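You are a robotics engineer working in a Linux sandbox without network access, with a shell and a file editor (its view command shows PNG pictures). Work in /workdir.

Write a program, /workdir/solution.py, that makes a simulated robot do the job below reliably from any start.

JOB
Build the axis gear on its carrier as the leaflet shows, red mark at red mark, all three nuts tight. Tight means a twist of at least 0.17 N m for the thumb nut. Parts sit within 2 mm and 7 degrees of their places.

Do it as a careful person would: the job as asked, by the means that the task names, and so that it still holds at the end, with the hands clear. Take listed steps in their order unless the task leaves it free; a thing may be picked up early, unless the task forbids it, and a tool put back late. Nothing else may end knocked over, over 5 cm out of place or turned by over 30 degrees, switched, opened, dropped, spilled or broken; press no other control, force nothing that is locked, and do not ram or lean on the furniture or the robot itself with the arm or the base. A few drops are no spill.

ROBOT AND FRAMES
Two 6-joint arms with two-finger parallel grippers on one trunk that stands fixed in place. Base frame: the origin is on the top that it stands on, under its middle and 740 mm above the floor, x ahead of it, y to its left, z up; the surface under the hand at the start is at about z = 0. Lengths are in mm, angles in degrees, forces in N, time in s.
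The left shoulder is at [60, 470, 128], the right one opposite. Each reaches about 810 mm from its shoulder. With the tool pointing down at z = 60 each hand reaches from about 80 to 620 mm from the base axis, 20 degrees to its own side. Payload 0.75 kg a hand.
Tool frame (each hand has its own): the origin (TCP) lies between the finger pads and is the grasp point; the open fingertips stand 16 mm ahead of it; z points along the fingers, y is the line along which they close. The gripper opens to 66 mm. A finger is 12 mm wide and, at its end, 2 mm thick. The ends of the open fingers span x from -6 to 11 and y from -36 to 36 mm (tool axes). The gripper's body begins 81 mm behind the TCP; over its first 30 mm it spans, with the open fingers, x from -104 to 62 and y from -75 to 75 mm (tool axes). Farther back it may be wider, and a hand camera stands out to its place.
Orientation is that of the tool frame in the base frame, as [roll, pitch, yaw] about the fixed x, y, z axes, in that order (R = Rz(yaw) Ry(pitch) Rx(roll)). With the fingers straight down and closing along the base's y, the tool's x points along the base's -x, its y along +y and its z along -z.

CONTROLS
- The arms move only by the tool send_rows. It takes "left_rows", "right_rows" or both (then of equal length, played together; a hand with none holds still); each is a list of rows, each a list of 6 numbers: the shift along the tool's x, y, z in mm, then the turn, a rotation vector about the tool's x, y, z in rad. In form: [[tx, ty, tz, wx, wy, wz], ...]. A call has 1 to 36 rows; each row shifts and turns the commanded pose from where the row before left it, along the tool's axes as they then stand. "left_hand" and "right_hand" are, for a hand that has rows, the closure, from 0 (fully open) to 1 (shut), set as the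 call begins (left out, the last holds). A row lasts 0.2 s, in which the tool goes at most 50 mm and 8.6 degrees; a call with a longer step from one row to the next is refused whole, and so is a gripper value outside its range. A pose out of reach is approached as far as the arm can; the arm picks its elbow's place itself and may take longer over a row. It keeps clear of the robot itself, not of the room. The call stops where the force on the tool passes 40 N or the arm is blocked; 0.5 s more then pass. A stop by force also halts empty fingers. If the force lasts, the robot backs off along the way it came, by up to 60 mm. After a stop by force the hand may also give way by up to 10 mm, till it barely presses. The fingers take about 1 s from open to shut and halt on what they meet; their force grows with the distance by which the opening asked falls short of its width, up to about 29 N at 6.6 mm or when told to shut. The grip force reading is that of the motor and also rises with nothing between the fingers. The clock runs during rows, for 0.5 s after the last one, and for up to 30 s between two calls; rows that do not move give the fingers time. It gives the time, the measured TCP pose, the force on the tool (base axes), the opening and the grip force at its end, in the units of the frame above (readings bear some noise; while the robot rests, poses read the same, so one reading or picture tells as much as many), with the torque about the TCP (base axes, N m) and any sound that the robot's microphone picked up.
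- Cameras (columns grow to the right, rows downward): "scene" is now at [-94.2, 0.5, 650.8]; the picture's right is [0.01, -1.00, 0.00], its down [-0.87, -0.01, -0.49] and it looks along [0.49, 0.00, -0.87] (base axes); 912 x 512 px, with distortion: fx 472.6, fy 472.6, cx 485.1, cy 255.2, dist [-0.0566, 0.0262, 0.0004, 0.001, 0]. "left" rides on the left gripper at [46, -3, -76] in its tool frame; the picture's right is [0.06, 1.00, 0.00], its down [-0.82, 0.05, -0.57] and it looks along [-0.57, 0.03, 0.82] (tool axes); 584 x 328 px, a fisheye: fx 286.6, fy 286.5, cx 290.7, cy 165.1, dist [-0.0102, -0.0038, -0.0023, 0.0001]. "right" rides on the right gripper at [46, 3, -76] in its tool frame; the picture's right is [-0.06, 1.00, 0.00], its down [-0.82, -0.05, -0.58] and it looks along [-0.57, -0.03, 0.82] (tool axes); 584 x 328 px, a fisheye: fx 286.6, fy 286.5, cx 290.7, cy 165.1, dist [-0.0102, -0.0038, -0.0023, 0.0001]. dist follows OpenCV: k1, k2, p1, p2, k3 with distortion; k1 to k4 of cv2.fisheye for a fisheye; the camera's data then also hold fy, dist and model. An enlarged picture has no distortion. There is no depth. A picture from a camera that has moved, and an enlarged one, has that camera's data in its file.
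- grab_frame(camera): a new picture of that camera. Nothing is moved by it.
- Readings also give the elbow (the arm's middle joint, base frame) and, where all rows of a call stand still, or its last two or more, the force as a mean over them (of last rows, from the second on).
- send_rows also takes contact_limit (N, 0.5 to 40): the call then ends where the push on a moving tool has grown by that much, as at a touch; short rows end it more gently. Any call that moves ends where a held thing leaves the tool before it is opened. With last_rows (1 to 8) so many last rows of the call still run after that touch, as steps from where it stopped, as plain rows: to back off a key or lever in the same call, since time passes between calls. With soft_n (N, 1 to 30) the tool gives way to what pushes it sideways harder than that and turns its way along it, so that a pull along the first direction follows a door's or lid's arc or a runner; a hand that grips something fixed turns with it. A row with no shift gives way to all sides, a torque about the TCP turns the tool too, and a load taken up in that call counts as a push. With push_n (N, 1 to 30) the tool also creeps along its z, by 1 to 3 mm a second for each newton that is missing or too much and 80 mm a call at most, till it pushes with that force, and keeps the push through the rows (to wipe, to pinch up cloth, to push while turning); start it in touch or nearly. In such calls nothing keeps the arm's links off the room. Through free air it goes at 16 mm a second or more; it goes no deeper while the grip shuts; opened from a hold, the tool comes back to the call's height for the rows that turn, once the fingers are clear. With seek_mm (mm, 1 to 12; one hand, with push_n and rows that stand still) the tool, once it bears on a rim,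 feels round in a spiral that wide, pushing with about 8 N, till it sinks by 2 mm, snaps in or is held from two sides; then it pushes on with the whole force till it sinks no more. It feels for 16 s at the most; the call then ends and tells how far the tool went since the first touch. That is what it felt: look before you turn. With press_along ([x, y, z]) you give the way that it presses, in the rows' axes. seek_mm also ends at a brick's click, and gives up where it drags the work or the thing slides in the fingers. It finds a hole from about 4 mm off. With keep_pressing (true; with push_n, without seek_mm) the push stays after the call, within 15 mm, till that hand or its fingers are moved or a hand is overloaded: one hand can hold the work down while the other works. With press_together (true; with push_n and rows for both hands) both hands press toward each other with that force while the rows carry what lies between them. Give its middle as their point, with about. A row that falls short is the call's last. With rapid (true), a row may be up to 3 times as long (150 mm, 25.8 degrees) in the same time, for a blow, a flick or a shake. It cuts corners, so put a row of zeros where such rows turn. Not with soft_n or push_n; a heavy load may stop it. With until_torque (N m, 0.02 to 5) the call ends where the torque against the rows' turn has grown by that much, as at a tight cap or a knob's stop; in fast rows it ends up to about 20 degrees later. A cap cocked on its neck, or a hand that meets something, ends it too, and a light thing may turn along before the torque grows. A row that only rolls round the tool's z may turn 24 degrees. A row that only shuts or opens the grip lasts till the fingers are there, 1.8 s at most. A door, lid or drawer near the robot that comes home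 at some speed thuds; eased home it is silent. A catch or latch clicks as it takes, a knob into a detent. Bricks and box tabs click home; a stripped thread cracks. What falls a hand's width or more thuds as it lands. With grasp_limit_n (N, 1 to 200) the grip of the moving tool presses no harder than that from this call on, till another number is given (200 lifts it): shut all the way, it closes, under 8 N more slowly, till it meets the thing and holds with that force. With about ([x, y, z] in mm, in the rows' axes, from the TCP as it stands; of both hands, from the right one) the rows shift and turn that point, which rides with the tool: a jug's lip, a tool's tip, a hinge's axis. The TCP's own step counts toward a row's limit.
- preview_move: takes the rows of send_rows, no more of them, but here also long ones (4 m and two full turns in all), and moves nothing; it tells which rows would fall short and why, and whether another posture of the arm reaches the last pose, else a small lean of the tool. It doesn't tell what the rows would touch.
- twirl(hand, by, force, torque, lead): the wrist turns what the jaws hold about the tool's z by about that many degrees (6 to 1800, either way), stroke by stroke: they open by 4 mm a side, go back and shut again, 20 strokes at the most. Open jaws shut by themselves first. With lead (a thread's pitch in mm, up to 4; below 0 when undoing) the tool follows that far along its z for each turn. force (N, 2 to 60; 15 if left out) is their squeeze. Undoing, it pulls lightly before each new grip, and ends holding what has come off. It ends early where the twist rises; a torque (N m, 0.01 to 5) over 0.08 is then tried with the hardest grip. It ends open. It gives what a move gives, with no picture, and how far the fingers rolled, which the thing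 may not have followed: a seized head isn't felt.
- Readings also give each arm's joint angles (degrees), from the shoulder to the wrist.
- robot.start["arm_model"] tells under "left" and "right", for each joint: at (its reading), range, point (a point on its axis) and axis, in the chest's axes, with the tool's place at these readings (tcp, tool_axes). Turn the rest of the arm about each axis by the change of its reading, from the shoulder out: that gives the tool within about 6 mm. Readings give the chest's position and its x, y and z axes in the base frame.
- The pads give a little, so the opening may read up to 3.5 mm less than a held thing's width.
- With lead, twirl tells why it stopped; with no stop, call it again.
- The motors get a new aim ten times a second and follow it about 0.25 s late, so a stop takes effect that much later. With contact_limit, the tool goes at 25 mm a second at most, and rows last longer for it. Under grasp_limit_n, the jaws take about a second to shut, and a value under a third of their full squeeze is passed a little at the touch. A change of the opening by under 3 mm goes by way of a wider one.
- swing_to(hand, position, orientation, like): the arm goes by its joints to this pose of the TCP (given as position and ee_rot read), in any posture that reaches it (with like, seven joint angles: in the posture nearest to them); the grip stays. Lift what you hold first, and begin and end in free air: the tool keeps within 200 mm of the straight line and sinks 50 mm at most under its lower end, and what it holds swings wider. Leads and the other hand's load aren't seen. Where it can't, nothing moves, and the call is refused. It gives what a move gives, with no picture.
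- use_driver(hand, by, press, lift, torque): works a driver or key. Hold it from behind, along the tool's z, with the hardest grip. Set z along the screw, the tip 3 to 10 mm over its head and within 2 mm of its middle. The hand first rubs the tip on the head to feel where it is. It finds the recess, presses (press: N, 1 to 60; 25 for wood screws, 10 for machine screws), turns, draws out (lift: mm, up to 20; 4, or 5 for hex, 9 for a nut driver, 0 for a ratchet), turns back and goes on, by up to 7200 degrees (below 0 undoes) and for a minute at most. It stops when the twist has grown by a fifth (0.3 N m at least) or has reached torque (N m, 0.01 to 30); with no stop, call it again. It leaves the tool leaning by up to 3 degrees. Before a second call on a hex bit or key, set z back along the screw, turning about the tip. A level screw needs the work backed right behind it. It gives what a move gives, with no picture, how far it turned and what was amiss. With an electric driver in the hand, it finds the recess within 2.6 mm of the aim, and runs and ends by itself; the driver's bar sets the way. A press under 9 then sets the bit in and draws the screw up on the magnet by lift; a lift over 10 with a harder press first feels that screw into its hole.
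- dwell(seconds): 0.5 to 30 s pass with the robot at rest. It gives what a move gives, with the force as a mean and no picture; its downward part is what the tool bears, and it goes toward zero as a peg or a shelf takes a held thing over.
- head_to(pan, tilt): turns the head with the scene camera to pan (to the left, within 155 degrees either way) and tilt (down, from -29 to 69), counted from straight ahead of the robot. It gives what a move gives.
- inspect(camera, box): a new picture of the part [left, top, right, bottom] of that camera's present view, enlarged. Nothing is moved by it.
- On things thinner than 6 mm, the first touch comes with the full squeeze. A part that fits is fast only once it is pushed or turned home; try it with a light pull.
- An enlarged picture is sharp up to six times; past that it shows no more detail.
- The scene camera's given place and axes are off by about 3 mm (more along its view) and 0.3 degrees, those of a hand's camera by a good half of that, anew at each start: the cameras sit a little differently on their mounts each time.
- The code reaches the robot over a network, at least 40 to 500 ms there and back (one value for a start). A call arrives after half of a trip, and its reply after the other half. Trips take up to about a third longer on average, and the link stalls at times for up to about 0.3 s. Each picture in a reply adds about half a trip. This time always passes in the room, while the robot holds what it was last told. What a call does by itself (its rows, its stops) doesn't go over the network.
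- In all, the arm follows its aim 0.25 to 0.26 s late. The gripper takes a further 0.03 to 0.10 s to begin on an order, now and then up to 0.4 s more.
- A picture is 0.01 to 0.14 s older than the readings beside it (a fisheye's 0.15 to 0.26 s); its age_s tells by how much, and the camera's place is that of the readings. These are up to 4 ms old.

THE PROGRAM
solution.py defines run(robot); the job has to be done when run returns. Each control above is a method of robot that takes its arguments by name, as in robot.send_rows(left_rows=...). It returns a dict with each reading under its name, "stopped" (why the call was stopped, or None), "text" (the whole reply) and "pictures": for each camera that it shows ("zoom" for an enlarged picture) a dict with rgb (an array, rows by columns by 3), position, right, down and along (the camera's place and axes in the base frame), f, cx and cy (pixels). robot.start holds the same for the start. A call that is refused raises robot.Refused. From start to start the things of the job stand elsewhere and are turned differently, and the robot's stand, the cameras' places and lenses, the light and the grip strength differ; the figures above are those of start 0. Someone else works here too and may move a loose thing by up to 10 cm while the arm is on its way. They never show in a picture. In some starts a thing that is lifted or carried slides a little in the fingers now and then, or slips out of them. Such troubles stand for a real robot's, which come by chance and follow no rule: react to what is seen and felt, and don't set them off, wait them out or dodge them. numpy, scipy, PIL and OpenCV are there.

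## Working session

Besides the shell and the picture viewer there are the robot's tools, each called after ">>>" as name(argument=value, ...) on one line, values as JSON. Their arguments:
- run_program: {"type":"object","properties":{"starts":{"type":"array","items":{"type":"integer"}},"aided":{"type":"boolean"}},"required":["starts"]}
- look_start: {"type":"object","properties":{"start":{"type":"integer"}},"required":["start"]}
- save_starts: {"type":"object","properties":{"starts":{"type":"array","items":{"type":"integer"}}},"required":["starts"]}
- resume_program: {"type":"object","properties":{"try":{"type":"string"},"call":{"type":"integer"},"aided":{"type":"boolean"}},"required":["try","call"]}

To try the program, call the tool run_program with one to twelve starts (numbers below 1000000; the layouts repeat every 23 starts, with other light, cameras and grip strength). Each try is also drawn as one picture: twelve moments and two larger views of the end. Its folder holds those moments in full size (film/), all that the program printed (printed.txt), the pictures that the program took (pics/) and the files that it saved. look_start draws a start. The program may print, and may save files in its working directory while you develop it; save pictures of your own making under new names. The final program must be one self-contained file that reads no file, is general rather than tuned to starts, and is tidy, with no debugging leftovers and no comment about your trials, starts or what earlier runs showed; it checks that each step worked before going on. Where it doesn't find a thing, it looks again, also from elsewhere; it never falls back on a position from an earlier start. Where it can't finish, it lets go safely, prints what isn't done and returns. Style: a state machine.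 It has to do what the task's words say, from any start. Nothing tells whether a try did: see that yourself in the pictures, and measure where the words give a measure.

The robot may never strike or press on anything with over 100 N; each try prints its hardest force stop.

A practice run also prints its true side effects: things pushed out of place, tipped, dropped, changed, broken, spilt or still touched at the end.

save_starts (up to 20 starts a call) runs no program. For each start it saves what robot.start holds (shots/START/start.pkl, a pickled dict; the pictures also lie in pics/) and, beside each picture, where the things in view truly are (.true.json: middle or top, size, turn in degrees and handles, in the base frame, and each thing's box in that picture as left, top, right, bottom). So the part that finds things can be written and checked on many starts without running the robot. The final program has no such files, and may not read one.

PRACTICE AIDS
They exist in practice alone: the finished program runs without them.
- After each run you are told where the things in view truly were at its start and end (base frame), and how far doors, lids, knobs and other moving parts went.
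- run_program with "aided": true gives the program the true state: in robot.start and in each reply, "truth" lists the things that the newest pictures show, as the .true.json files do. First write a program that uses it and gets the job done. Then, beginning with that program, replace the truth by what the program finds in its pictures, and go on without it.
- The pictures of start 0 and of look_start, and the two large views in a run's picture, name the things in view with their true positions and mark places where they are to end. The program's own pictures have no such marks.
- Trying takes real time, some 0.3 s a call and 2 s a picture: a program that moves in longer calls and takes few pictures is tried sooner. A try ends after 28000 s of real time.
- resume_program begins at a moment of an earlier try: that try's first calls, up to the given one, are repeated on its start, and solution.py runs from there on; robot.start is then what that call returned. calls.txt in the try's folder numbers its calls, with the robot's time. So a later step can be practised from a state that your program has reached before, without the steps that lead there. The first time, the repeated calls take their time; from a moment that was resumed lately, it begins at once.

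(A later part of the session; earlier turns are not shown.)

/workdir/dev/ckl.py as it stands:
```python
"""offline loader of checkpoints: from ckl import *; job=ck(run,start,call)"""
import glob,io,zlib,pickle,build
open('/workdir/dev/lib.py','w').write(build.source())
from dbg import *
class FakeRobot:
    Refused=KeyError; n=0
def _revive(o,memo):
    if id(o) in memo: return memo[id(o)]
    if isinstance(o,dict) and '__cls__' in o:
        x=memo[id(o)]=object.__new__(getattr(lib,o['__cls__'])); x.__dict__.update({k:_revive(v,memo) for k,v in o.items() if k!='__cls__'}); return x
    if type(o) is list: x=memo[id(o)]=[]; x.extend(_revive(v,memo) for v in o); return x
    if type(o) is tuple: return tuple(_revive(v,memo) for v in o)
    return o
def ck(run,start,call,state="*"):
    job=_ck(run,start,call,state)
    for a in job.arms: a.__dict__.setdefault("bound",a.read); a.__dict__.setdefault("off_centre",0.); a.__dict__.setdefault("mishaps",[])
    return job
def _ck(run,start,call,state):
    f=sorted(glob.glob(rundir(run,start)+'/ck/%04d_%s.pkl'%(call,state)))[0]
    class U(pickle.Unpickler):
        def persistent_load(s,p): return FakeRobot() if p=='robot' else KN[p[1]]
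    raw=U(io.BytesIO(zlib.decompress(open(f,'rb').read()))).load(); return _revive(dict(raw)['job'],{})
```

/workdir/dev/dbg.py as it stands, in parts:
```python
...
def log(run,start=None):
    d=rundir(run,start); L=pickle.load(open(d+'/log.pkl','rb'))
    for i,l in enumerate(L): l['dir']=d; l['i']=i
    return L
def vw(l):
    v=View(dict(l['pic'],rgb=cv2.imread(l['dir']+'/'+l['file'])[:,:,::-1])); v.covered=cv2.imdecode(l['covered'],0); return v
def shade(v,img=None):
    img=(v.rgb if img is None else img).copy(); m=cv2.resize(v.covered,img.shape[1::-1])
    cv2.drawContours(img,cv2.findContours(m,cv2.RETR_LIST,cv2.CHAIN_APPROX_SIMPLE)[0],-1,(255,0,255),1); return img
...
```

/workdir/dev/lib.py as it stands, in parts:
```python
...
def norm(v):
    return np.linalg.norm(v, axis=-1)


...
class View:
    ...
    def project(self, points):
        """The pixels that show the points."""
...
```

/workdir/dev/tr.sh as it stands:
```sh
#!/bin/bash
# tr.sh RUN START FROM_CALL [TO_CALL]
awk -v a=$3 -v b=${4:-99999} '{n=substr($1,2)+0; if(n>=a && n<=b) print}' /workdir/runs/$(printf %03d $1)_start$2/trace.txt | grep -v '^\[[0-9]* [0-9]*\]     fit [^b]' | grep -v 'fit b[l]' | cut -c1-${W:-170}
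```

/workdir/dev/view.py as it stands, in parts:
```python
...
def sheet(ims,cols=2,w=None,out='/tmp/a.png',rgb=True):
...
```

>>> run_program(starts=[200,201,202,203,204,207])

```text
start 200: the program ran to its end; ended at 290 s after 209 calls; force stops 0; side effects: gear cover is still touched; picture: runs/034_start200/film.png
truly, at the start (base frame, mm): pin ring middle [140.0, 253.0, 13.0], turned -168.0 degrees; gold cam middle [262.0, 238.0, 5.0], turned -97.0 degrees; blue disc middle [299.0, 420.0, 5.0], turned 97.0 degrees; black cam middle [161.0, 25.0, 5.0], turned 149.0 degrees; red disc middle [436.0, 366.0, 5.0], turned 145.0 degrees; ring pin middle [504.0, -26.0, 24.0], turned -140.0 degrees; ring pin middle [437.0, -68.0, 24.0], turned 92.0 degrees; ring pin middle [180.0, -97.0, 24.0], turned -15.0 degrees; ring pin middle [416.0, -226.0, 24.0], turned -88.0 degrees; ring pin middle [294.0, -307.0, 28.0], turned -124.0 degrees; ring pin middle [172.0, -58.0, 24.0], turned 169.0 degrees; ring pin middle [511.0, 79.0, 24.0], turned 99.0 degrees; roller sleeve middle [183.0, -213.0, 17.0], turned -71.0 degrees; roller sleeve middle [271.0, 156.0, 17.0], turned -112.0 degrees; roller sleeve middle [483.0, -220.0, 17.0], turned 47.0 degrees; carrier cover middle [334.0, 164.0, 11.0], turned 100.0 degrees
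truly, at the end (base frame, mm): pin ring middle [140.0, 253.0, 13.0], turned -168.0 degrees; gold cam middle [262.0, 238.0, 5.0], turned -97.0 degrees; blue disc middle [299.0, 420.0, 5.0], turned 97.0 degrees; black cam middle [305.0, 23.0, 37.0], turned -93.0 degrees; red disc middle [436.0, 366.0, 5.0], turned 145.0 degrees; ring pin middle [504.0, -26.0, 24.0], turned -140.0 degrees; ring pin middle [437.0, -68.0, 24.0], turned 92.0 degrees; ring pin middle [179.0, -97.0, 24.0], turned -16.0 degrees; ring pin middle [416.0, -226.0, 24.0], turned -88.0 degrees; ring pin middle [294.0, -307.0, 28.0], turned -124.0 degrees; ring pin middle [172.0, -58.0, 24.0], turned 169.0 degrees; ring pin middle [511.0, 79.0, 24.0], turned 99.0 degrees; roller sleeve middle [183.0, -213.0, 17.0], turned -71.0 degrees; roller sleeve middle [271.0, 156.0, 17.0], turned -112.0 degrees; roller sleeve middle [483.0, -220.0, 17.0], turned 47.0 degrees; carrier cover middle [334.0, 165.0, 11.0], turned 100.0 degrees
trouble: the lying black cam is not where it was
calls 209 real 371 s left 1

start 201: the program ran to its end; ended at 442 s after 319 calls; force stops 0; side effects: gear cover is still touched; picture: runs/034_start201/film.png
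truly, at the start (base frame, mm): pin ring middle [246.0, 260.0, 13.0], turned 3.0 degrees; gold cam middle [409.0, 289.0, 5.0], turned -77.0 degrees; blue disc middle [202.0, 427.0, 5.0], turned -32.0 degrees; black cam middle [363.0, 237.0, 5.0], turned -20.0 degrees; red disc middle [548.0, 337.0, 5.0], turned 72.0 degrees; ring pin middle [439.0, -59.0, 24.0], turned 79.0 degrees; ring pin middle [368.0, 137.0, 24.0], turned -61.0 degrees; ring pin middle [235.0, -363.0, 24.0], turned -166.0 degrees; ring pin middle [150.0, -162.0, 24.0], turned -29.0 degrees; ring pin middle [259.0, -432.0, 24.0], turned 65.0 degrees; ring pin middle [460.0, -231.0, 24.0], turned 122.0 degrees; ring pin middle [185.0, -94.0, 24.0], turned -31.0 degrees; roller sleeve middle [392.0, -393.0, 17.0], turned -140.0 degrees; roller sleeve middle [104.0, -72.0, 17.0], turned -107.0 degrees; roller sleeve middle [79.0, -34.0, 17.0], turned -69.0 degrees; carrier cover middle [468.0, -166.0, 11.0], turned 89.0 degrees
truly, at the end (base frame, mm): pin ring middle [246.0, 260.0, 13.0], turned 3.0 degrees; gold cam middle [305.0, 17.0, 37.0], turned -86.0 degrees; blue disc middle [202.0, 427.0, 5.0], turned -32.0 degrees; black cam middle [363.0, 237.0, 5.0], turned -20.0 degrees; red disc middle [548.0, 337.0, 5.0], turned 72.0 degrees; ring pin middle [439.0, -59.0, 24.0], turned 79.0 degrees; ring pin middle [366.0, 136.0, 24.0], turned -70.0 degrees; ring pin middle [235.0, -363.0, 24.0], turned -166.0 degrees; ring pin middle [150.0, -162.0, 24.0], turned -29.0 degrees; ring pin middle [259.0, -432.0, 24.0], turned 65.0 degrees; ring pin middle [460.0, -231.0, 24.0], turned 122.0 degrees; ring pin middle [202.0, -76.0, 6.0], turned -39.0 degrees; roller sleeve middle [392.0, -393.0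, 17.0], turned -140.0 degrees; roller sleeve middle [104.0, -72.0, 17.0], turned -107.0 degrees; roller sleeve middle [79.0, -34.0, 17.0], turned -69.0 degrees; carrier cover middle [468.0, -168.0, 11.0], turned 89.0 degrees
trouble: the grip missed the gold cam
trouble: the grip missed the lying gold cam
trouble: the grip missed the lying gold cam
trouble: the grip missed the lying gold cam
trouble: the grip missed the lying gold cam
trouble: the grip missed the lying gold cam
trouble: the grip missed the lying gold cam
trouble: the grip missed the lying gold cam
trouble: the grip missed the lying gold cam
calls 319 real 579 s left 1

start 202: the program ran to its end; ended at 261 s after 185 calls; force stops 0; side effects: gear cover is still touched; picture: runs/034_start202/film.png
truly, at the start (base frame, mm): pin ring middle [128.0, 268.0, 13.0], turned 12.0 degrees; gold cam middle [430.0, 275.0, 5.0], turned 95.0 degrees; blue disc middle [381.0, 428.0, 5.0], turned -23.0 degrees; black cam middle [103.0, 57.0, 5.0], turned 51.0 degrees; red disc middle [552.0, 363.0, 5.0], turned -18.0 degrees; ring pin middle [152.0, -12.0, 24.0], turned 38.0 degrees; ring pin middle [510.0, -217.0, 24.0], turned -175.0 degrees; ring pin middle [318.0, 228.0, 24.0], turned 32.0 degrees; ring pin middle [99.0, -154.0, 24.0], turned -84.0 degrees; ring pin middle [395.0, -248.0, 24.0], turned -19.0 degrees; ring pin middle [385.0, 190.0, 24.0], turned -171.0 degrees; ring pin middle [192.0, 44.0, 24.0], turned -5.0 degrees; roller sleeve middle [430.0, 48.0, 17.0], turned -55.0 degrees; roller sleeve middle [443.0, -12.0, 17.0], turned 42.0 degrees; roller sleeve middle [187.0, -16.0, 17.0], turned 31.0 degrees; carrier cover middle [444.0, -110.0, 11.0], turned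 -80.0 degrees
truly, at the end (base frame, mm): pin ring middle [128.0, 268.0, 13.0], turned 12.0 degrees; gold cam middle [430.0, 275.0, 5.0], turned 95.0 degrees; blue disc middle [381.0, 428.0, 5.0], turned -23.0 degrees; black cam middle [305.0, 73.0, 37.0], turned -91.0 degrees; red disc middle [552.0, 363.0, 5.0], turned -18.0 degrees; ring pin middle [152.0, -12.0, 24.0], turned 38.0 degrees; ring pin middle [510.0, -217.0, 24.0], turned -175.0 degrees; ring pin middle [319.0, 230.0, 24.0], turned 31.0 degrees; ring pin middle [99.0, -154.0, 24.0], turned -84.0 degrees; ring pin middle [395.0, -248.0, 24.0], turned -19.0 degrees; ring pin middle [385.0, 190.0, 24.0], turned -171.0 degrees; ring pin middle [192.0, 44.0, 24.0], turned -5.0 degrees; roller sleeve middle [430.0, 48.0, 17.0], turned -55.0 degrees; roller sleeve middle [443.0, -12.0, 17.0], turned 42.0 degrees; roller sleeve middle [187.0, -16.0, 17.0], turned 31.0 degrees; carrier cover middle [443.0, -110.0, 11.0], turned -80.0 degrees
calls 185 real 354 s left 1

start 203: the program ran to its end; ended at 125 s after 95 calls; force stops 0; side effects: gear cover is still touched; picture: runs/034_start203/film.png
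truly, at the start (base frame, mm): pin ring middle [303.0, 410.0, 13.0], turned 111.0 degrees; gold cam middle [316.0, 214.0, 5.0], turned 94.0 degrees; blue disc middle [152.0, 105.0, 5.0], turned 42.0 degrees; black cam middle [251.0, 278.0, 5.0], turned 156.0 degrees; red disc middle [439.0, 246.0, 5.0], turned -81.0 degrees; ring pin middle [352.0, -387.0, 24.0], turned -128.0 degrees; ring pin middle [501.0, -186.0, 24.0], turned -126.0 degrees; ring pin middle [393.0, 48.0, 24.0], turned -139.0 degrees; ring pin middle [178.0, -236.0, 24.0], turned -65.0 degrees; ring pin middle [415.0, 85.0, 24.0], turned 178.0 degrees; ring pin middle [146.0, 13.0, 24.0], turned -114.0 degrees; ring pin middle [163.0, -40.0, 24.0], turned -171.0 degrees; roller sleeve middle [418.0, 154.0, 17.0], turned 38.0 degrees; roller sleeve middle [462.0, 131.0, 17.0], turned -108.0 degrees; roller sleeve middle [85.0, -11.0, 17.0], turned 176.0 degrees; carrier cover middle [429.0, -66.0, 11.0], turned 70.0 degrees
truly, at the end (base frame, mm): pin ring middle [303.0, 410.0, 13.0], turned 111.0 degrees; gold cam middle [305.0, 67.0, 37.0], turned -89.0 degrees; blue disc middle [152.0, 105.0, 5.0], turned 42.0 degrees; black cam middle [251.0, 278.0, 5.0], turned 156.0 degrees; red disc middle [439.0, 246.0, 5.0], turned -81.0 degrees; ring pin middle [352.0, -387.0, 24.0], turned -128.0 degrees; ring pin middle [501.0, -186.0, 24.0], turned -126.0 degrees; ring pin middle [393.0, 48.0, 24.0], turned -139.0 degrees; ring pin middle [178.0, -236.0, 24.0], turned -65.0 degrees; ring pin middle [415.0, 85.0, 24.0], turned 178.0 degrees; ring pin middle [146.0, 13.0, 24.0], turned -114.0 degrees; ring pin middle [163.0, -40.0, 24.0], turned -171.0 degrees; roller sleeve middle [418.0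, 154.0, 17.0], turned 38.0 degrees; roller sleeve middle [462.0, 131.0, 17.0], turned -108.0 degrees; roller sleeve middle [85.0, -11.0, 17.0], turned 176.0 degrees; carrier cover middle [428.0, -65.0, 11.0], turned 70.0 degrees
trouble: a pose is out of reach
calls 95 real 162 s left 1

start 204: the program ran to its end; ended at 276 s after 191 calls; force stops 0; side effects: gear cover is still touched; picture: runs/034_start204/film.png
truly, at the start (base frame, mm): pin ring middle [257.0, 205.0, 13.0], turned 169.0 degrees; gold cam middle [111.0, 99.0, 5.0], turned -22.0 degrees; blue disc middle [439.0, 183.0, 5.0], turned 127.0 degrees; black cam middle [579.0, 305.0, 5.0], turned 75.0 degrees; red disc middle [320.0, 383.0, 5.0], turned 2.0 degrees; ring pin middle [412.0, -114.0, 24.0], turned -178.0 degrees; ring pin middle [503.0, -166.0, 24.0], turned 133.0 degrees; ring pin middle [454.0, -17.0, 24.0], turned 48.0 degrees; ring pin middle [398.0, -144.0, 24.0], turned 144.0 degrees; ring pin middle [102.0, -152.0, 24.0], turned -123.0 degrees; ring pin middle [352.0, -329.0, 24.0], turned -169.0 degrees; ring pin middle [174.0, 91.0, 24.0], turned 159.0 degrees; roller sleeve middle [191.0, 47.0, 17.0], turned 135.0 degrees; roller sleeve middle [397.0, -284.0, 17.0], turned 98.0 degrees; roller sleeve middle [142.0, -338.0, 17.0], turned -64.0 degrees; carrier cover middle [141.0, -73.0, 11.0], turned -26.0 degrees
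truly, at the end (base frame, mm): pin ring middle [257.0, 205.0, 13.0], turned 169.0 degrees; gold cam middle [111.0, 99.0, 5.0], turned -22.0 degrees; blue disc middle [439.0, 183.0, 5.0], turned 127.0 degrees; black cam middle [305.0, 23.0, 37.0], turned -91.0 degrees; red disc middle [320.0, 383.0, 5.0], turned 2.0 degrees; ring pin middle [412.0, -114.0, 24.0], turned -178.0 degrees; ring pin middle [503.0, -166.0, 24.0], turned 133.0 degrees; ring pin middle [454.0, -17.0, 24.0], turned 48.0 degrees; ring pin middle [398.0, -144.0, 24.0], turned 144.0 degrees; ring pin middle [102.0, -152.0, 24.0], turned -123.0 degrees; ring pin middle [352.0, -329.0, 24.0], turned -169.0 degrees; ring pin middle [174.0, 91.0, 24.0], turned 159.0 degrees; roller sleeve middle [191.0, 47.0, 17.0], turned 135.0 degrees; roller sleeve middle [397.0, -284.0, 17.0], turned 98.0 degrees; roller sleeve middle [142.0, -338.0, 17.0], turned -64.0 degrees; carrier cover middle [142.0, -74.0, 11.0], turned -26.0 degrees
calls 191 real 366 s left 1

start 207: the program ran to its end; ended at 815 s after 703 calls; force stops 0; side effects: none; picture: runs/034_start207/film.png
truly, at the start (base frame, mm): pin ring middle [350.0, 157.0, 13.0], turned -92.0 degrees; gold cam middle [409.0, -5.0, 5.0], turned -87.0 degrees; blue disc middle [122.0, 256.0, 5.0], turned -166.0 degrees; black cam middle [471.0, 213.0, 5.0], turned 81.0 degrees; red disc middle [452.0, 343.0, 5.0], turned 131.0 degrees; ring pin middle [191.0, -48.0, 24.0], turned -143.0 degrees; ring pin middle [92.0, -285.0, 24.0], turned -79.0 degrees; ring pin middle [416.0, -45.0, 24.0], turned 2.0 degrees; ring pin middle [412.0, -426.0, 24.0], turned 140.0 degrees; ring pin middle [436.0, 48.0, 24.0], turned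 -29.0 degrees; ring pin middle [243.0, 87.0, 24.0], turned -102.0 degrees; ring pin middle [184.0, -89.0, 24.0], turned -43.0 degrees; roller sleeve middle [378.0, -181.0, 17.0], turned -111.0 degrees; roller sleeve middle [114.0, 67.0, 17.0], turned -53.0 degrees; roller sleeve middle [159.0, -362.0, 17.0], turned 165.0 degrees; carrier cover middle [451.0, -180.0, 11.0], turned -66.0 degrees
truly, at the end (base frame, mm): pin ring middle [350.0, 157.0, 13.0], turned -92.0 degrees; gold cam middle [209.0, 189.0, 13.0], turned -172.0 degrees; blue disc middle [122.0, 256.0, 5.0], turned -166.0 degrees; black cam middle [471.0, 213.0, 5.0], turned 81.0 degrees; red disc middle [452.0, 343.0, 5.0], turned 131.0 degrees; ring pin middle [191.0, -48.0, 24.0], turned -143.0 degrees; ring pin middle [92.0, -285.0, 24.0], turned -79.0 degrees; ring pin middle [416.0, -45.0, 24.0], turned 2.0 degrees; ring pin middle [412.0, -426.0, 24.0], turned 140.0 degrees; ring pin middle [436.0, 48.0, 24.0], turned -29.0 degrees; ring pin middle [243.0, 87.0, 24.0], turned -102.0 degrees; ring pin middle [184.0, -89.0, 24.0], turned -43.0 degrees; roller sleeve middle [378.0, -181.0, 17.0], turned -114.0 degrees; roller sleeve middle [114.0, 67.0, 17.0], turned -53.0 degrees; roller sleeve middle [159.0, -362.0, 17.0], turned 165.0 degrees; carrier cover middle [451.0, -180.0, 11.0], turned -66.0 degrees
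trouble: the lying gold cam is not where it was
trouble: the lying gold cam is not where it was
trouble: no gold cam can be taken
trouble: the lying gold cam is not where it was
trouble: the lying gold cam is not where it was
trouble: the lying gold cam is not where it was
trouble: no gold cam can be taken
trouble: the grip missed the lying gold cam
calls 703 real 1007 s left 2
```

```bash
cd /workdir; for s in 200 201 202 203 204 207; do echo "#### $s"; grep -E "INJECT|no steep|no place|== approach|== set_down|PRINT|grip [0-9]|best|FOUND" runs/034_start$s/trace.txt | cut -c1-190 | head -48; done | head -230
```

```text
#### 200
[19 8]   FOUND black cam 163 24 0 s0.85 | cover 342 163 0 s0.83 || rest 
[50 58] INJECT black cam [220.56 161.7    0.  ]
[50 58] == approach black cam right lean -40 cost 0.0 relay [220.56 161.7    0.  ] black cam [162.91  23.74   0.  ]
[54 65]     best black cam share 0.78 n 192 [-0.14  3.29 -1.13  0.01 -0.01 -2.05] rivals 0.64@2 0.64@2
[57 72]   grip 0 -> 24.6 33.2
[57 72] == set_down black cam
[60 78]     best black cam share 0.73 n 152 [-0.62  0.63  0.04 -0.14 -0.18  3.44] rivals 0.47@4
[62 83]   grip 37 -> 36.6 0.1
[78 89]   FOUND cover 342 163 0 s0.83 | lying black cam 215 172 0 s0.70 || rest 
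[78 89] == approach black cam left lean -10 cost 18.0 relay [345.   271.76   0.  ] lying black cam [214.56 172.3    0.  ]
[81 106]     best lying black cam share 0.75 n 141 [-0.45 -0.28 -0.35  0.    0.   -0.18] rivals 
[83 111]   grip 0 -> 24.9 33.0
[83 111] == set_down black cam
[86 116]     best lying black cam share 0.80 n 107 [-0.78  0.23 -0.63 -0.13  0.01 -0.03] rivals 
[88 120]   grip 33.6 -> 34.0 0.0
[89 121] == approach black cam left lean -41 cost 13.7 relay [401.25 252.35   0.  ] lying black cam [345.   271.76   0.  ]
[92 125]     best lying black cam share 0.09 n 141 [-0.21 -2.65  0.1   0.   -0.   -0.67] rivals 
[92 125] PRINT trouble: the lying black cam is not where it was
[93 127]   grip 38.6 -> 38.8 0.0
[108 130]   FOUND cover 342 163 0 s0.83 | lying black cam 329 248 0 s0.73 || rest 
[108 130] == approach black cam left lean -41 cost 13.7 relay [401.25 252.35   0.  ] lying black cam [329.31 247.51   0.  ]
[111 145]     best lying black cam share 0.72 n 141 [-1.6   0.4  -1.09 -0.    0.1   0.6 ] rivals 
[113 150]   grip 0 -> 24.8 33.2
[113 150] == set_down black cam
[116 156]     best lying black cam share 0.90 n 79 [ 0.86  1.58 -1.41 -0.04 -0.33  0.23] rivals 
[118 160]   grip 38.6 -> 38.8 0.0
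[134 166]   FOUND black cam 404 251 0 s0.86 | cover 342 163 0 s0.83 || rest 
[134 166] INJECT black cam [ 179.04 -163.54    0.  ]
[134 166] == approach black cam left lean -40 cost 0.0 relay [ 179.04 -163.54    0.  ] black cam [403.87 250.85   0.  ]
[137 181]     best black cam share 0.78 n 198 [-0.08  1.26 -0.8   0.05  0.01 -4.02] rivals 
[139 185]   grip 0 -> 24.5 33.1
[139 185] == set_down black cam
[142 191]     best black cam share 0.76 n 161 [-0.78  0.2   0.69  0.47 -0.12  0.22] rivals 
[144 196]   grip 37 -> 37.1 0.0
[160 202]   FOUND cover 342 163 0 s0.83 | lying black cam 182 -175 0 s0.79 || rest 
[160 202] == approach black cam right lean -41 cost 23.2 relay [120.   0.   0.] lying black cam [ 181.94 -174.96    0.  ]
[163 218]     best lying black cam share 0.72 n 142 [-1.49 -0.11 -1.03 -0.    0.15  0.4 ] rivals 
[166 225]   grip 0 -> 24.7 33.1
[166 225] == set_down black cam
[169 231]     best lying black cam share 0.88 n 75 [-0.07  0.57 -0.63 -0.28 -0.26 -0.6 ] rivals 
[171 236]   grip 38.6 -> 38.8 0.0
[187 243]   FOUND black cam 120 1 0 s0.84 | cover 342 163 0 s0.83 || rest 
[187 243] == approach black cam left lean -20 cost 7.7  black cam [119.84   0.95   0.  ]
[190 258]     best black cam share 0.78 n 194 [-0.69 -0.49  0.68 -0.03  0.01 -2.45] rivals 
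[192 262]   grip 0 -> 24.9 33.0
[195 267]     best black cam share 0.64 n 163 [-1.9  -1.02  0.56  1.14 -0.27 -0.85] rivals 0.63@1 0.51@2
[198 272]     best black cam share 0.66 n 163 [ 0.12  0.02 -0.33 -0.3   0.07  0.42] rivals 0.56@1 0.42@9
[201 278]   grip 32.6 -> 32.9 0.0
#### 201
[19 8]   FOUND gold cam 402 288 0 s0.80 | cover 469 -167 0 s0.79 || rest 
[50 58] INJECT gold cam [412.49 -71.68   0.  ]
[50 58] == approach gold cam left lean -40 cost 0.0 relay [412.49 -71.68   0.  ] gold cam [402.24 287.64   0.  ]
[53 62]     best gold cam share 0.66 n 194 [ 0.94 -0.56  0.14  0.02  0.   -0.11] rivals 0.63@1 0.63@1 0.63@1 0.65@2 0.65@1 0.66@1
[55 67]   grip 0 -> 0.1 16.4
[55 67] PRINT trouble: the grip missed the gold cam
[56 68]   grip 37 -> 37.0 0.0
[71 72]   FOUND gold cam 402 288 0 s0.80 | cover 469 -167 0 s0.79 || rest 
[71 72] INJECT gold cam [ 172.56 -236.74    0.  ]
[71 72] == approach gold cam left lean -40 cost 0.0 relay [ 172.56 -236.74    0.  ] gold cam [402.24 287.64   0.  ]
[74 85]     best gold cam share 0.67 n 199 [ 1.76 -0.14 -0.61  0.01 -0.02 -1.33] rivals 
[77 94]   grip 0 -> 25.1 20.3
[77 94] == set_down gold cam
[80 100]     best gold cam share 0.63 n 166 [-0.68  0.24  0.72  0.22 -0.08  0.23] rivals 0.52@2
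[82 106]   grip 37 -> 37.3 0.0
[98 112]   FOUND cover 469 -167 0 s0.79 | lying gold cam 171 -247 0 s0.72 || rest 
[98 112] == approach gold cam left lean -41 cost 82.1 relay [363.75 330.     0.  ] lying gold cam [ 171.36 -246.83    0.  ]
[101 130]     best lying gold cam share 0.68 n 141 [ 0.98 -0.52 -1.07  0.   -0.01  0.29] rivals 
[103 135]   grip 0 -> 0.0 15.2
[103 135] PRINT trouble: the grip missed the lying gold cam
[104 137]   grip 38.6 -> 39.2 0.1
[119 142]   FOUND cover 469 -167 0 s0.79 | lying gold cam 171 -247 0 s0.72 || rest 
[119 142] == approach gold cam left lean -41 cost 91.9 relay [363.75 330.     0.  ] lying gold cam [ 171.36 -246.84    0.  ]
[122 160]     best lying gold cam share 0.63 n 142 [ 1.02 -0.72 -1.05  0.   -0.    0.25] rivals 
[124 165]   grip 0 -> 0.3 16.3
[124 165] PRINT trouble: the grip missed the lying gold cam
[125 166]   grip 38.6 -> 39.0 0.0
[140 171]   FOUND cover 469 -167 0 s0.79 | lying gold cam 171 -247 0 s0.72 || rest 
[140 171] == approach gold cam left lean -41 cost 122.0 relay [363.75 330.     0.  ] lying gold cam [ 171.36 -246.83    0.  ]
[143 189]     best lying gold cam share 0.67 n 141 [ 1.13 -0.67 -1.18  0.   -0.02  0.25] rivals 
[145 194]   grip 0 -> 0.0 15.8
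[145 194] PRINT trouble: the grip missed the lying gold cam
[146 196]   grip 38.6 -> 39.1 0.1
[161 201]   FOUND cover 469 -167 0 s0.79 | lying gold cam 171 -247 0 s0.72 || rest 
[161 201] == approach gold cam right lean -41 cost 136.7 relay [120.    58.24   0.  ] lying gold cam [ 171.36 -246.84    0.  ]
[164 218]     best lying gold cam share 0.57 n 142 [ 0.64 -0.05 -1.13  0.    0.02  0.19] rivals 
[166 223]   grip 0 -> 0.0 15.8
[166 223] PRINT trouble: the grip missed the lying gold cam
[167 224]   grip 38.6 -> 38.7 0.1
[182 228]   FOUND cover 469 -167 0 s0.79 | lying gold cam 171 -247 0 s0.72 || rest 
[182 228] == approach gold cam right lean -41 cost 147.0 relay [120.    58.24   0.  ] lying gold cam [ 171.36 -246.83    0.  ]
[185 245]     best lying gold cam share 0.62 n 142 [ 1.13 -0.34 -0.37 -0.    0.06  0.22] rivals 
[187 250]   grip 0 -> 0.0 16.1
[187 250] PRINT trouble: the grip missed the lying gold cam
[188 251]   grip 38.6 -> 38.7 0.2
[203 256]   FOUND cover 469 -167 0 s0.79 | lying gold cam 171 -247 0 s0.72 || rest 
[203 256] == approach gold cam left lean -41 cost 171.9 relay [363.75 330.     0.  ] lying gold cam [ 171.36 -246.83    0.  ]
[206 273]     best lying gold cam share 0.69 n 141 [ 1.04 -0.73 -1.41 -0.   -0.04  0.21] rivals 
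#### 202
[19 8]   FOUND black cam 102 60 0 s0.84 | cover 435 -108 0 s0.83 || rest lying black cam 0.51 lying black cam 0.49 lying black cam 0.44
[47 53] INJECT black cam [ 159.48 -242.      0.  ]
[47 53] == approach black cam left lean -40 cost 0.0 relay [ 159.48 -242.      0.  ] black cam [101.69  59.96   0.  ]
[50 58]     best black cam share 0.80 n 196 [ 0.22 -0.16  0.91 -0.03 -0.   -0.73] rivals 0.62@2
[52 62]   grip 0 -> 25.0 32.8
[52 62] == set_down black cam
[55 68]     best black cam share 0.79 n 165 [-0.75 -0.01  0.63 -0.8  -0.57 -0.77] rivals 0.58@2 0.58@2 0.57@2
[57 72]   grip 37 -> 36.9 0.2
[73 78]   FOUND cover 435 -108 0 s0.83 | lying black cam 156 -252 0 s0.82 || rest lying black cam 0.50 lying black cam 0.47 lying black cam 0.41 lying black cam 0.40
[73 78] == approach black cam right lean -41 cost 30.7 relay [ 176.25 -135.88    0.  ] lying black cam [ 156.02 -252.23    0.  ]
[76 95]     best lying black cam share 0.68 n 142 [ 2.71  1.79  0.27 -0.    0.01  0.6 ] rivals 
[78 99]   grip 0 -> 24.7 33.3
[78 99] == set_down black cam
[81 105]     best lying black cam share 0.92 n 72 [-0.41 -0.53  0.74  0.26  0.08  0.27] rivals 
[83 109]   grip 38.6 -> 38.7 0.0
[99 115]   FOUND black cam 175 -133 0 s0.87 | cover 435 -108 0 s0.83 || rest lying black cam 0.50 lying black cam 0.48 lying black cam 0.42
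[99 115] INJECT black cam [322.65 212.44   0.  ]
[99 115] == approach black cam right lean -40 cost 0.0 relay [322.65 212.44   0.  ] black cam [ 174.82 -133.01    0.  ]
[102 132]     best black cam share 0.77 n 196 [ 1.97  1.36  0.66  0.02  0.01 -0.47] rivals 
[104 136]   grip 0 -> 24.8 32.9
[104 136] == set_down black cam
[107 142]     best black cam share 0.65 n 150 [ 1.64  0.9  -0.5  -1.38 -1.11 -0.01] rivals 0.44@3 0.45@4
[109 146]   grip 37 -> 36.9 0.0
[125 153]   FOUND cover 435 -108 0 s0.84 | lying black cam 325 221 0 s0.75 || rest lying black cam 0.50 lying black cam 0.49 lying black cam 0.41 lying black cam 0.40
[125 153] == approach black cam left lean 0 cost 20.1 relay [120.    77.65   0.  ] lying black cam [325.3  220.61   0.  ]
[128 170]     best lying black cam share 0.48 n 142 [-0.24  0.87 -0.56 -0.   -0.04 -0.03] rivals 
[130 174]   grip 0 -> 25.2 32.4
[130 174] == set_down black cam
[133 179]     best lying black cam share 0.72 n 93 [-0.43  0.06 -0.79 -0.02  0.46 -0.12] rivals 
[135 184]   grip 33.6 -> 33.8 0.0
[136 185] == approach black cam left lean -41 cost 16.0 relay [251.25 213.53   0.  ] lying black cam [120.    77.65   0.  ]
[139 191]     best lying black cam share 0.65 n 141 [-1.17  0.02  0.04 -0.    0.03 -0.31] rivals 
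[141 195]   grip 0 -> 24.7 33.3
[141 195] == set_down black cam
[144 202]     best lying black cam share 0.86 n 74 [ 1.5  -1.07  0.59  0.54 -1.05  0.12] rivals 
[146 206]   grip 38.6 -> 38.7 0.1
[162 212]   FOUND black cam 255 207 0 s0.87 | cover 435 -108 0 s0.83 || rest lying black cam 0.50 lying black cam 0.48 lying black cam 0.42 lying black cam 0.40
[162 212] == approach black cam left lean 10 cost 3.8  black cam [254.86 207.45   0.  ]
[165 227]     best black cam share 0.61 n 194 [-0.43 -0.18 -0.09  0.01  0.02  1.41] rivals 
[167 231]   grip 0 -> 25.1 32.8
[170 236]     best black cam share 0.62 n 143 [ 0.28  0.99 -0.86 -1.82 -0.38  0.1 ] rivals 0.62@1
[173 240]     best black cam share 0.61 n 137 [-0.02 -0.5  -0.16 -0.33  0.1   0.47] rivals 0.62@1 0.62@1 0.62@1 0.41@3
[176 246]   grip 32.6 -> 32.6 0.0
[179 249]     best black cam share 0.66 n 134 [-0.01  0.2   0.57 -0.08 -0.08 -0.3 ] rivals 0.27@4
[179 249] no place
[179 249] == approach cover right lean 20 cost 5.3  cover [ 434.88 -107.93    0.  ]
[183 256]     best cover share 0.47 n 337 [ 0.64 -0.37  0.77  0.02  0.03  0.05] rivals 0.34@1 0.40@1 0.40@1 0.40@1 0.40@1 0.33@3 0.27@3
[185 260]   grip 0 -> 20.3 32.8
#### 203
[19 7]   FOUND cover 433 -68 0 s0.84 | gold cam 313 214 0 s0.81 || rest 
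[47 45] no steep way, relay
[47 45] == approach gold cam left lean 0 cost 6.0 relay [195.   213.53   0.  ] gold cam [312.98 214.17   0.  ]
[50 50]     best gold cam share 0.69 n 191 [-1.01  0.37  0.41  0.01  0.01  4.73] rivals 0.60@2
[52 54]   grip 0 -> 24.6 33.5
[52 54] == set_down gold cam
[55 59]     best gold cam share 0.70 n 135 [-0.41 -0.44  0.08  0.9   0.73 -1.63] rivals 0.36@8 0.39@6
[57 62]   grip 37 -> 36.9 0.2
[58 64] INJECT gold cam [ 388.74 -187.52    0.  ]
[58 64] == approach gold cam left lean -40 cost 0.0 relay [ 388.74 -187.52    0.  ] gold cam [195.   213.53   0.  ]
[61 67]     best gold cam share 0.70 n 192 [-0.12  0.19 -2.34  0.02 -0.04 -1.35] rivals 0.64@1 0.63@1 0.66@1 0.63@1 0.68@2
[63 71]   grip 0 -> 24.8 33.4
[63 71] == set_down gold cam
[66 77]     best gold cam share 0.72 n 153 [ 0.79  0.16  3.16  0.2   0.12 -0.94] rivals 0.53@2 0.52@2 0.53@2 0.52@2 0.52@2
[66 77] PRINT trouble: a pose is out of reach
[66 77] == set_down gold cam
[69 84]     best gold cam share 0.59 n 149 [-1.19  0.08 -1.21 -0.34  0.66  0.62] rivals 0.55@2 0.56@2 0.55@2 0.56@2 0.49@4 0.55@2 0.51@4
[71 88]   grip 37 -> 36.1 0.1
[72 89] == approach gold cam left lean 0 cost 2.0  gold cam [195.   213.53   0.  ]
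[75 93]     best gold cam share 0.68 n 195 [-0.49 -0.08 -0.95  0.01 -0.02  1.71] rivals 
[77 97]   grip 0 -> 24.7 33.2
[80 102]     best gold cam share 0.66 n 143 [ 0.8   2.03  0.86 -0.52  0.56 -0.64] rivals 0.34@4 0.31@8
[83 106]     best gold cam share 0.65 n 142 [ 0.11 -0.18  0.16 -0.2  -0.18  0.52] rivals 0.42@3 0.36@9
[86 112]   grip 32.6 -> 33.0 0.1
[89 114]     best gold cam share 0.59 n 159 [ 0.09  0.25  1.11 -0.01 -0.16  0.28] rivals 0.30@7 0.32@14
[89 114] no place
[89 114] == approach cover right lean 20 cost 5.7  cover [433.42 -67.53   0.  ]
[93 121]     best cover share 0.64 n 308 [ 0.55 -0.99  0.36 -0.   -0.07  0.23] rivals 
[95 125]   grip 0 -> 20.7 32.6
[95 125] PRINT calls 95 real 162 s left 1
#### 204
[19 8]   FOUND cover 132 -84 0 s0.86 | black cam 573 299 0 s0.85 || rest 
[50 56] INJECT black cam [ 152.79 -178.98    0.  ]
[50 56] == approach black cam left lean -40 cost 0.0 relay [ 152.79 -178.98    0.  ] black cam [573.17 299.39   0.  ]
[53 63]     best black cam share 0.78 n 198 [-2.31  0.16 -0.16  0.01 -0.   -2.28] rivals 
[55 67]   grip 0 -> 24.5 33.4
[55 67] == set_down black cam
[58 74]     best black cam share 0.67 n 153 [ 0.65 -0.24  0.5  -0.62 -0.05  0.42] rivals 0.52@2 0.49@2
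[60 79]   grip 37 -> 36.5 0.2
[76 85]   FOUND cover 132 -84 0 s0.86 | lying black cam 153 -189 0 s0.72 || rest 
[76 85] == approach black cam right lean 0 cost 58.0 relay [120.    19.41   0.  ] lying black cam [ 153.11 -188.63    0.  ]
[79 101]     best lying black cam share 0.73 n 118 [-0.23  2.02 -0.56 -0.    0.04 -0.14] rivals 
[82 108]   grip 0 -> 9.3 33.6
[82 108] == set_down black cam
[85 114]     best lying black cam share 0.76 n 66 [ -1.46   3.22 -11.76  11.92   0.73   1.28] rivals 
[87 119]   grip 19.8 -> 19.5 0.0
[88 120] == approach black cam right lean -41 cost 50.3 relay [ 176.25 -155.29    0.  ] lying black cam [120.    19.41   0.  ]
[91 128]     best lying black cam share 0.66 n 141 [-1.98 -2.69 -0.8   0.   -0.06 -1.58] rivals 
[93 132]   grip 0 -> 24.6 33.2
[93 132] == set_down black cam
[96 138]     best lying black cam share 0.91 n 72 [ 0.83  0.24 -0.61 -0.12 -0.14 -0.23] rivals 
[98 142]   grip 38.6 -> 38.4 0.2
[114 147]   FOUND black cam 174 -153 0 s0.87 | cover 132 -84 0 s0.85 || rest 
[114 147] INJECT black cam [155.71 239.74   0.  ]
[114 147] == approach black cam right lean -40 cost 0.0 relay [155.71 239.74   0.  ] black cam [ 173.63 -153.3     0.  ]
[117 162]     best black cam share 0.73 n 195 [ 0.16  1.37 -0.55  0.04  0.    3.17] rivals 
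[119 165]   grip 0 -> 24.8 33.1
[119 165] == set_down black cam
[122 173]     best black cam share 0.78 n 157 [ 0.72  1.    0.13  0.29 -0.28  0.52] rivals 0.65@1
[124 177]   grip 37 -> 36.8 0.1
[140 184]   FOUND cover 132 -84 0 s0.85 | lying black cam 162 249 0 s0.83 || rest 
[140 184] == approach black cam left lean -41 cost 74.4 relay [382.5  291.18   0.  ] lying black cam [162.02 249.07   0.  ]
[143 200]     best lying black cam share 0.70 n 142 [-0.71  1.44 -0.2  -0.   -0.01  0.53] rivals 
[147 213]   grip 0 -> 24.7 32.7
[147 213] == set_down black cam
[150 219]     best lying black cam share 0.94 n 72 [-0.39 -0.01  0.66  0.   -0.56 -0.09] rivals 
[152 223]   grip 38.6 -> 38.7 0.1
[168 229]   FOUND cover 132 -84 0 s0.85 | black cam 382 291 0 s0.85 || rest 
[168 229] == approach black cam left lean 10 cost 3.1  black cam [382.2 290.9   0. ]
[171 243]     best black cam share 0.61 n 192 [-2.55 -0.51  0.12 -0.04 -0.02  0.82] rivals 0.21@5
[173 247]   grip 0 -> 24.7 33.0
[176 252]     best black cam share 0.63 n 135 [ 0.7  -1.57 -1.13 -1.4  -0.72 -2.26] rivals 0.58@1 0.58@1
[180 259]     best black cam share 0.62 n 135 [ 0.26 -0.05  0.05 -0.39  0.19 -0.99] rivals 0.62@1 0.57@1
[183 265]   grip 32.6 -> 32.8 0.0
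[186 267]     best black cam share 0.71 n 133 [-0.28  0.26  0.8  -0.04  0.05 -0.12] rivals 0.43@6 0.37@8
[186 267] no place
[186 267] == approach cover left lean 0 cost 2.0  cover [132.21 -84.33   0.  ]
[189 272]     best cover share 0.58 n 301 [ 0.68  0.41 -0.43  0.11  0.13  0.08] rivals 0.38@4
[191 276]   grip 0 -> 20.7 33.1
#### 207
[19 8]   FOUND gold cam 407 -6 0 s0.84 | cover 445 -183 0 s0.84 || rest 
[50 52] no steep way, relay
```

```bash
cd /workdir; bash dev/tr.sh 34 201 50 105 | cut -c1-200 | grep -v "fit base"; grep -E "INJECT|no steep|no place|== approach|== set_down|PRINT|grip [0-9]|best|FOUND|LODGED" runs/034_start207/trace.txt | cut -c1-190 | head -60
```

```text
[50 58]   look 22
[50 58] == search gold cam
[50 58] INJECT gold cam [412.49 -71.68   0.  ]
[50 58] == approach gold cam left lean -40 cost 0.0 relay [412.49 -71.68   0.  ] gold cam [402.24 287.64   0.  ]
[53 62]   look 23
[53 62]     best gold cam share 0.66 n 194 [ 0.94 -0.56  0.14  0.02  0.   -0.11] rivals 0.63@1 0.63@1 0.63@1 0.65@2 0.65@1 0.66@1
[53 62] == grasp gold cam
[54 65]   miss [11.   -3.07 20.55] dq [-0.79 -2.74 -0.82 -0.19 -0.47  0.59] F [-0.6  5.2 25.5]
[55 67]   grip 0 -> 0.1 16.4
[55 67] PRINT trouble: the grip missed the gold cam
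[55 67] == recover gold cam
[56 68]   grip 37 -> 37.0 0.0
[56 68] == survey gold cam
[71 72]   FOUND gold cam 402 288 0 s0.80 | cover 469 -167 0 s0.79 || rest 
[71 72] == calibrate gold cam
[71 72] == search gold cam
[71 72] INJECT gold cam [ 172.56 -236.74    0.  ]
[71 72] == approach gold cam left lean -40 cost 0.0 relay [ 172.56 -236.74    0.  ] gold cam [402.24 287.64   0.  ]
[74 85]   look 37
[74 85]     best gold cam share 0.67 n 199 [ 1.76 -0.14 -0.61  0.01 -0.02 -1.33] rivals 
[74 85] == grasp gold cam
[75 89]   miss [2.35 0.34 0.07] dq [-0.19  0.18 -0.25  0.28 -0.05 -0.09] F [1.6 2.1 5.4]
[76 92]   miss [ 0.15 -0.69  0.21] dq [ 0.21  0.03 -0.26 -0.34  0.09  0.02] F [ 0.6 -0.6  1.4]
[77 94]   grip 0 -> 25.1 20.3
[77 94] == set_down gold cam
[80 100]   look 38
[80 100]     best gold cam share 0.63 n 166 [-0.68  0.24  0.72  0.22 -0.08  0.23] rivals 0.52@2
[82 106]   grip 37 -> 37.3 0.0
[83 107] == survey gold cam
[98 112]   FOUND cover 469 -167 0 s0.79 | lying gold cam 171 -247 0 s0.72 || rest 
[98 112] == calibrate gold cam
[98 112] == search gold cam
[98 112] == choose gold cam
[98 112] == approach gold cam left lean -41 cost 82.1 relay [363.75 330.     0.  ] lying gold cam [ 171.36 -246.83    0.  ]
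[101 130]   look 52
[101 130]     best lying gold cam share 0.68 n 141 [ 0.98 -0.52 -1.07  0.   -0.01  0.29] rivals 
[101 130] == grasp gold cam
[102 134]   miss [ 4.55 -6.3  33.1 ] dq [-0.23 -1.94 -1.11 -0.1   0.03 -0.42] F [  3.2 -10.   18.7]
[103 135]   grip 0 -> 0.0 15.2
[103 135] PRINT trouble: the grip missed the lying gold cam
[103 135] == recover gold cam
[104 137]   grip 38.6 -> 39.2 0.1
[104 137] == survey gold cam
[19 8]   FOUND gold cam 407 -6 0 s0.84 | cover 445 -183 0 s0.84 || rest 
[50 52] no steep way, relay
[50 52] == approach gold cam right lean 0 cost 8.6 relay [ 120.   -116.47    0.  ] gold cam [407.05  -5.68   0.  ]
[54 61]     best gold cam share 0.71 n 198 [ 0.36  1.74 -0.37 -0.01 -0.    4.4 ] rivals 0.54@2 0.54@2 0.60@2
[56 65]   grip 0 -> 24.8 33.4
[56 65] == set_down gold cam
[59 71]     best gold cam share 0.60 n 156 [-1.63  1.91 -3.46 -0.26 -0.51 -1.22] rivals 0.35@4 0.59@1
[61 75]   grip 37 -> 36.8 0.0
[62 76] INJECT gold cam [215.47 182.27   0.  ]
[62 76] == approach gold cam right lean -40 cost 0.0 relay [215.47 182.27   0.  ] gold cam [ 120.   -116.47    0.  ]
[65 81]     best gold cam share 0.78 n 197 [ 0.73  0.09  0.14 -0.01 -0.02 -1.81] rivals 0.68@1 0.68@1 0.68@1 0.69@1 0.67@1 0.67@1
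[67 85]   grip 0 -> 24.6 33.2
[67 85] == set_down gold cam
[70 91]     best gold cam share 0.64 n 169 [ 0.37  1.13  0.01  0.09 -0.11 -0.6 ] rivals 0.58@2 0.57@2
[72 95]   grip 37 -> 36.7 0.2
[88 101]   FOUND cover 445 -183 0 s0.85 || rest 
[88 101]   LODGED 
[91 115] == approach gold cam right lean 0 cost 77.8 relay [ 138.75 -232.94    0.  ] lying gold cam [113.49  62.76   0.  ]
[94 121]     best lying gold cam share 0.30 n 141 [ 2.82 -1.6   3.61  0.    0.02  3.39] rivals 
[94 121] PRINT trouble: the lying gold cam is not where it was
[95 122]   grip 19.8 -> 20.0 0.0
[110 127]   FOUND cover 445 -183 0 s0.85 || rest 
[110 127]   LODGED 
[135 169] == approach gold cam left lean -41 cost 22.6 relay [120.    77.65   0.  ] lying gold cam [115.33  63.57   0.  ]
[138 174]     best lying gold cam share 0.10 n 142 [ 1.67  1.73  0.06 -0.    0.    0.3 ] rivals 
[138 174] PRINT trouble: the lying gold cam is not where it was
[139 176]   grip 38.6 -> 39.0 0.0
[154 180]   FOUND cover 445 -183 0 s0.84 || rest 
[154 180]   LODGED 
[179 221] PRINT trouble: no gold cam can be taken
[180 227]   grip 38.6 -> 38.9 0.1
[195 230]   FOUND cover 445 -183 0 s0.84 || rest 
[195 230]   LODGED 
[244 298] == approach gold cam right lean 0 cost 77.8 relay [ 138.75 -232.94    0.  ] lying gold cam [ 377.68 -181.6     0.  ]
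[247 302]     best lying gold cam share 0.19 n 112 [-0.7  -0.7  -0.38  0.    0.   -1.72] rivals 
[247 302] PRINT trouble: the lying gold cam is not where it was
[248 304]   grip 19.8 -> 20.1 0.1
[263 307]   FOUND cover 445 -183 0 s0.84 || rest 
[263 307]   LODGED 
[355 421] == approach gold cam right lean 0 cost 18.5 relay [ 120.   -116.47    0.  ] lying gold cam [ 377.81 -179.89    0.  ]
[359 428]     best lying gold cam share 0.20 n 141 [ 3.94  7.15  2.41  0.    0.   -4.98] rivals 
[359 428] PRINT trouble: the lying gold cam is not where it was
[360 430]   grip 33.6 -> 33.9 0.1
[375 434]   FOUND cover 445 -183 0 s0.84 || rest 
[375 434]   LODGED 
[409 482] == approach gold cam right lean 0 cost 18.4 relay [ 120.   -116.47    0.  ] lying gold cam [ 381.92 -188.22    0.  ]
[413 489]     best lying gold cam share 0.15 n 142 [-0.68  0.21 -0.07 -0.    0.   -2.55] rivals 
[413 489] PRINT trouble: the lying gold cam is not where it was
[414 491]   grip 33.6 -> 34.1 0.0
[429 494]   FOUND cover 445 -183 0 s0.84 || rest 
[429 494]   LODGED 
[521 608] PRINT trouble: no gold cam can be taken
[522 609]   grip 33.6 -> 33.9 0.1
[537 612]   FOUND cover 445 -183 0 s0.85 || rest 
[537 612]   LODGED 
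[589 683] == approach gold cam right lean 0 cost 77.9 relay [ 138.75 -232.94    0.  ] lying gold cam [ 382.35 -189.32    0.  ]
[592 688]     best lying gold cam share 0.35 n 142 [ 1.61 -9.66  1.22  0.   -0.01 -6.09] rivals 
[594 692]   grip 0 -> 12.6 33.1
[594 692] PRINT trouble: the grip missed the lying gold cam
[595 693]   grip 19.8 -> 19.8 0.1
```

```bash
cd /workdir/dev; cat > t76.py <<'E'
from ckl import *
ims=[]
def crop(v,P,r=45,z=4):
    u=np.round(v.project(np.array(P,float))).astype(int); pad=cv2.copyMakeBorder(v.rgb,r,r,r,r,0); return cv2.resize(pad[u[1]:u[1]+2*r,u[0]:u[0]+2*r],None,fx=z,fy=z,interpolation=cv2.INTER_CUBIC)
for run,st,k,P in [(34,207,1,(209,189,13)),(34,201,2,(171,-247,13)),(30,185,-1,(213,130,13))]:
    L=log(run,st); ids=[l['i'] for l in L if l['tag']=='survey'][::13]; V=[vw(l) for l in L[ids[k]:ids[k]+13]]
    v=min(V[1:],key=lambda v:norm(v.project(np.array(P,float))-v.size/2)); ims.append(crop(v,P))
L=log(34,201); 
for i in (23,52): ims.append(shade(vw(L[i])))
ids=[l['i'] for l in L if l['tag']=='survey'][::13]; ims.append(vw(L[ids[2]]).rgb)
sheet(ims,3,520)
E
python t76.py; cd ..; grep -E "miss" runs/034_start201/trace.txt | head -20
```

```text
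[54 65]   miss [11.   -3.07 20.55] dq [-0.79 -2.74 -0.82 -0.19 -0.47  0.59] F [-0.6  5.2 25.5]
[55 67] PRINT trouble: the grip missed the gold cam
[75 89]   miss [2.35 0.34 0.07] dq [-0.19  0.18 -0.25  0.28 -0.05 -0.09] F [1.6 2.1 5.4]
[76 92]   miss [ 0.15 -0.69  0.21] dq [ 0.21  0.03 -0.26 -0.34  0.09  0.02] F [ 0.6 -0.6  1.4]
[102 134]   miss [ 4.55 -6.3  33.1 ] dq [-0.23 -1.94 -1.11 -0.1   0.03 -0.42] F [  3.2 -10.   18.7]
[103 135] PRINT trouble: the grip missed the lying gold cam
[123 163]   miss [-2.08 -7.21 33.19] dq [ 0.22 -2.09 -0.78  0.37 -0.18 -0.76] F [-0.5 -1.9 19.1]
[124 165] PRINT trouble: the grip missed the lying gold cam
[144 192]   miss [-0.59 -7.96 33.45] dq [ 0.1  -1.82 -1.27  0.43 -0.1  -0.54] F [ 2.4 -9.3 17.7]
[145 194] PRINT trouble: the grip missed the lying gold cam
[165 221]   miss [ 3.78 14.63 14.03] dq [ 0.19 -3.1  -1.13 -0.02 -0.67  0.44] F [-0.8 -4.5 30.6]
[166 223] PRINT trouble: the grip missed the lying gold cam
[186 248]   miss [ 3.33 15.14 12.99] dq [ 0.35 -2.87 -1.2  -0.04 -0.75  0.05] F [-1.4 -3.1 30.2]
[187 250] PRINT trouble: the grip missed the lying gold cam
[207 277]   miss [ 3.51 -6.93 33.62] dq [-0.21 -1.77 -1.52  0.22  0.28 -0.58] F [-0.7  7.5 18.5]
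[208 278] PRINT trouble: the grip missed the lying gold cam
[228 305]   miss [ 2.82 14.37 12.81] dq [ 0.32 -2.79 -1.16  0.05 -0.61  0.11] F [-1.2 -2.2 28.4]
[229 307] PRINT trouble: the grip missed the lying gold cam
[249 332]   miss [ 1.66 14.4  12.53] dq [ 0.57 -2.78 -1.07  0.04 -0.65  0.34] F [-1.  -0.8 25.5]
[250 334] PRINT trouble: the grip missed the lying gold cam
```

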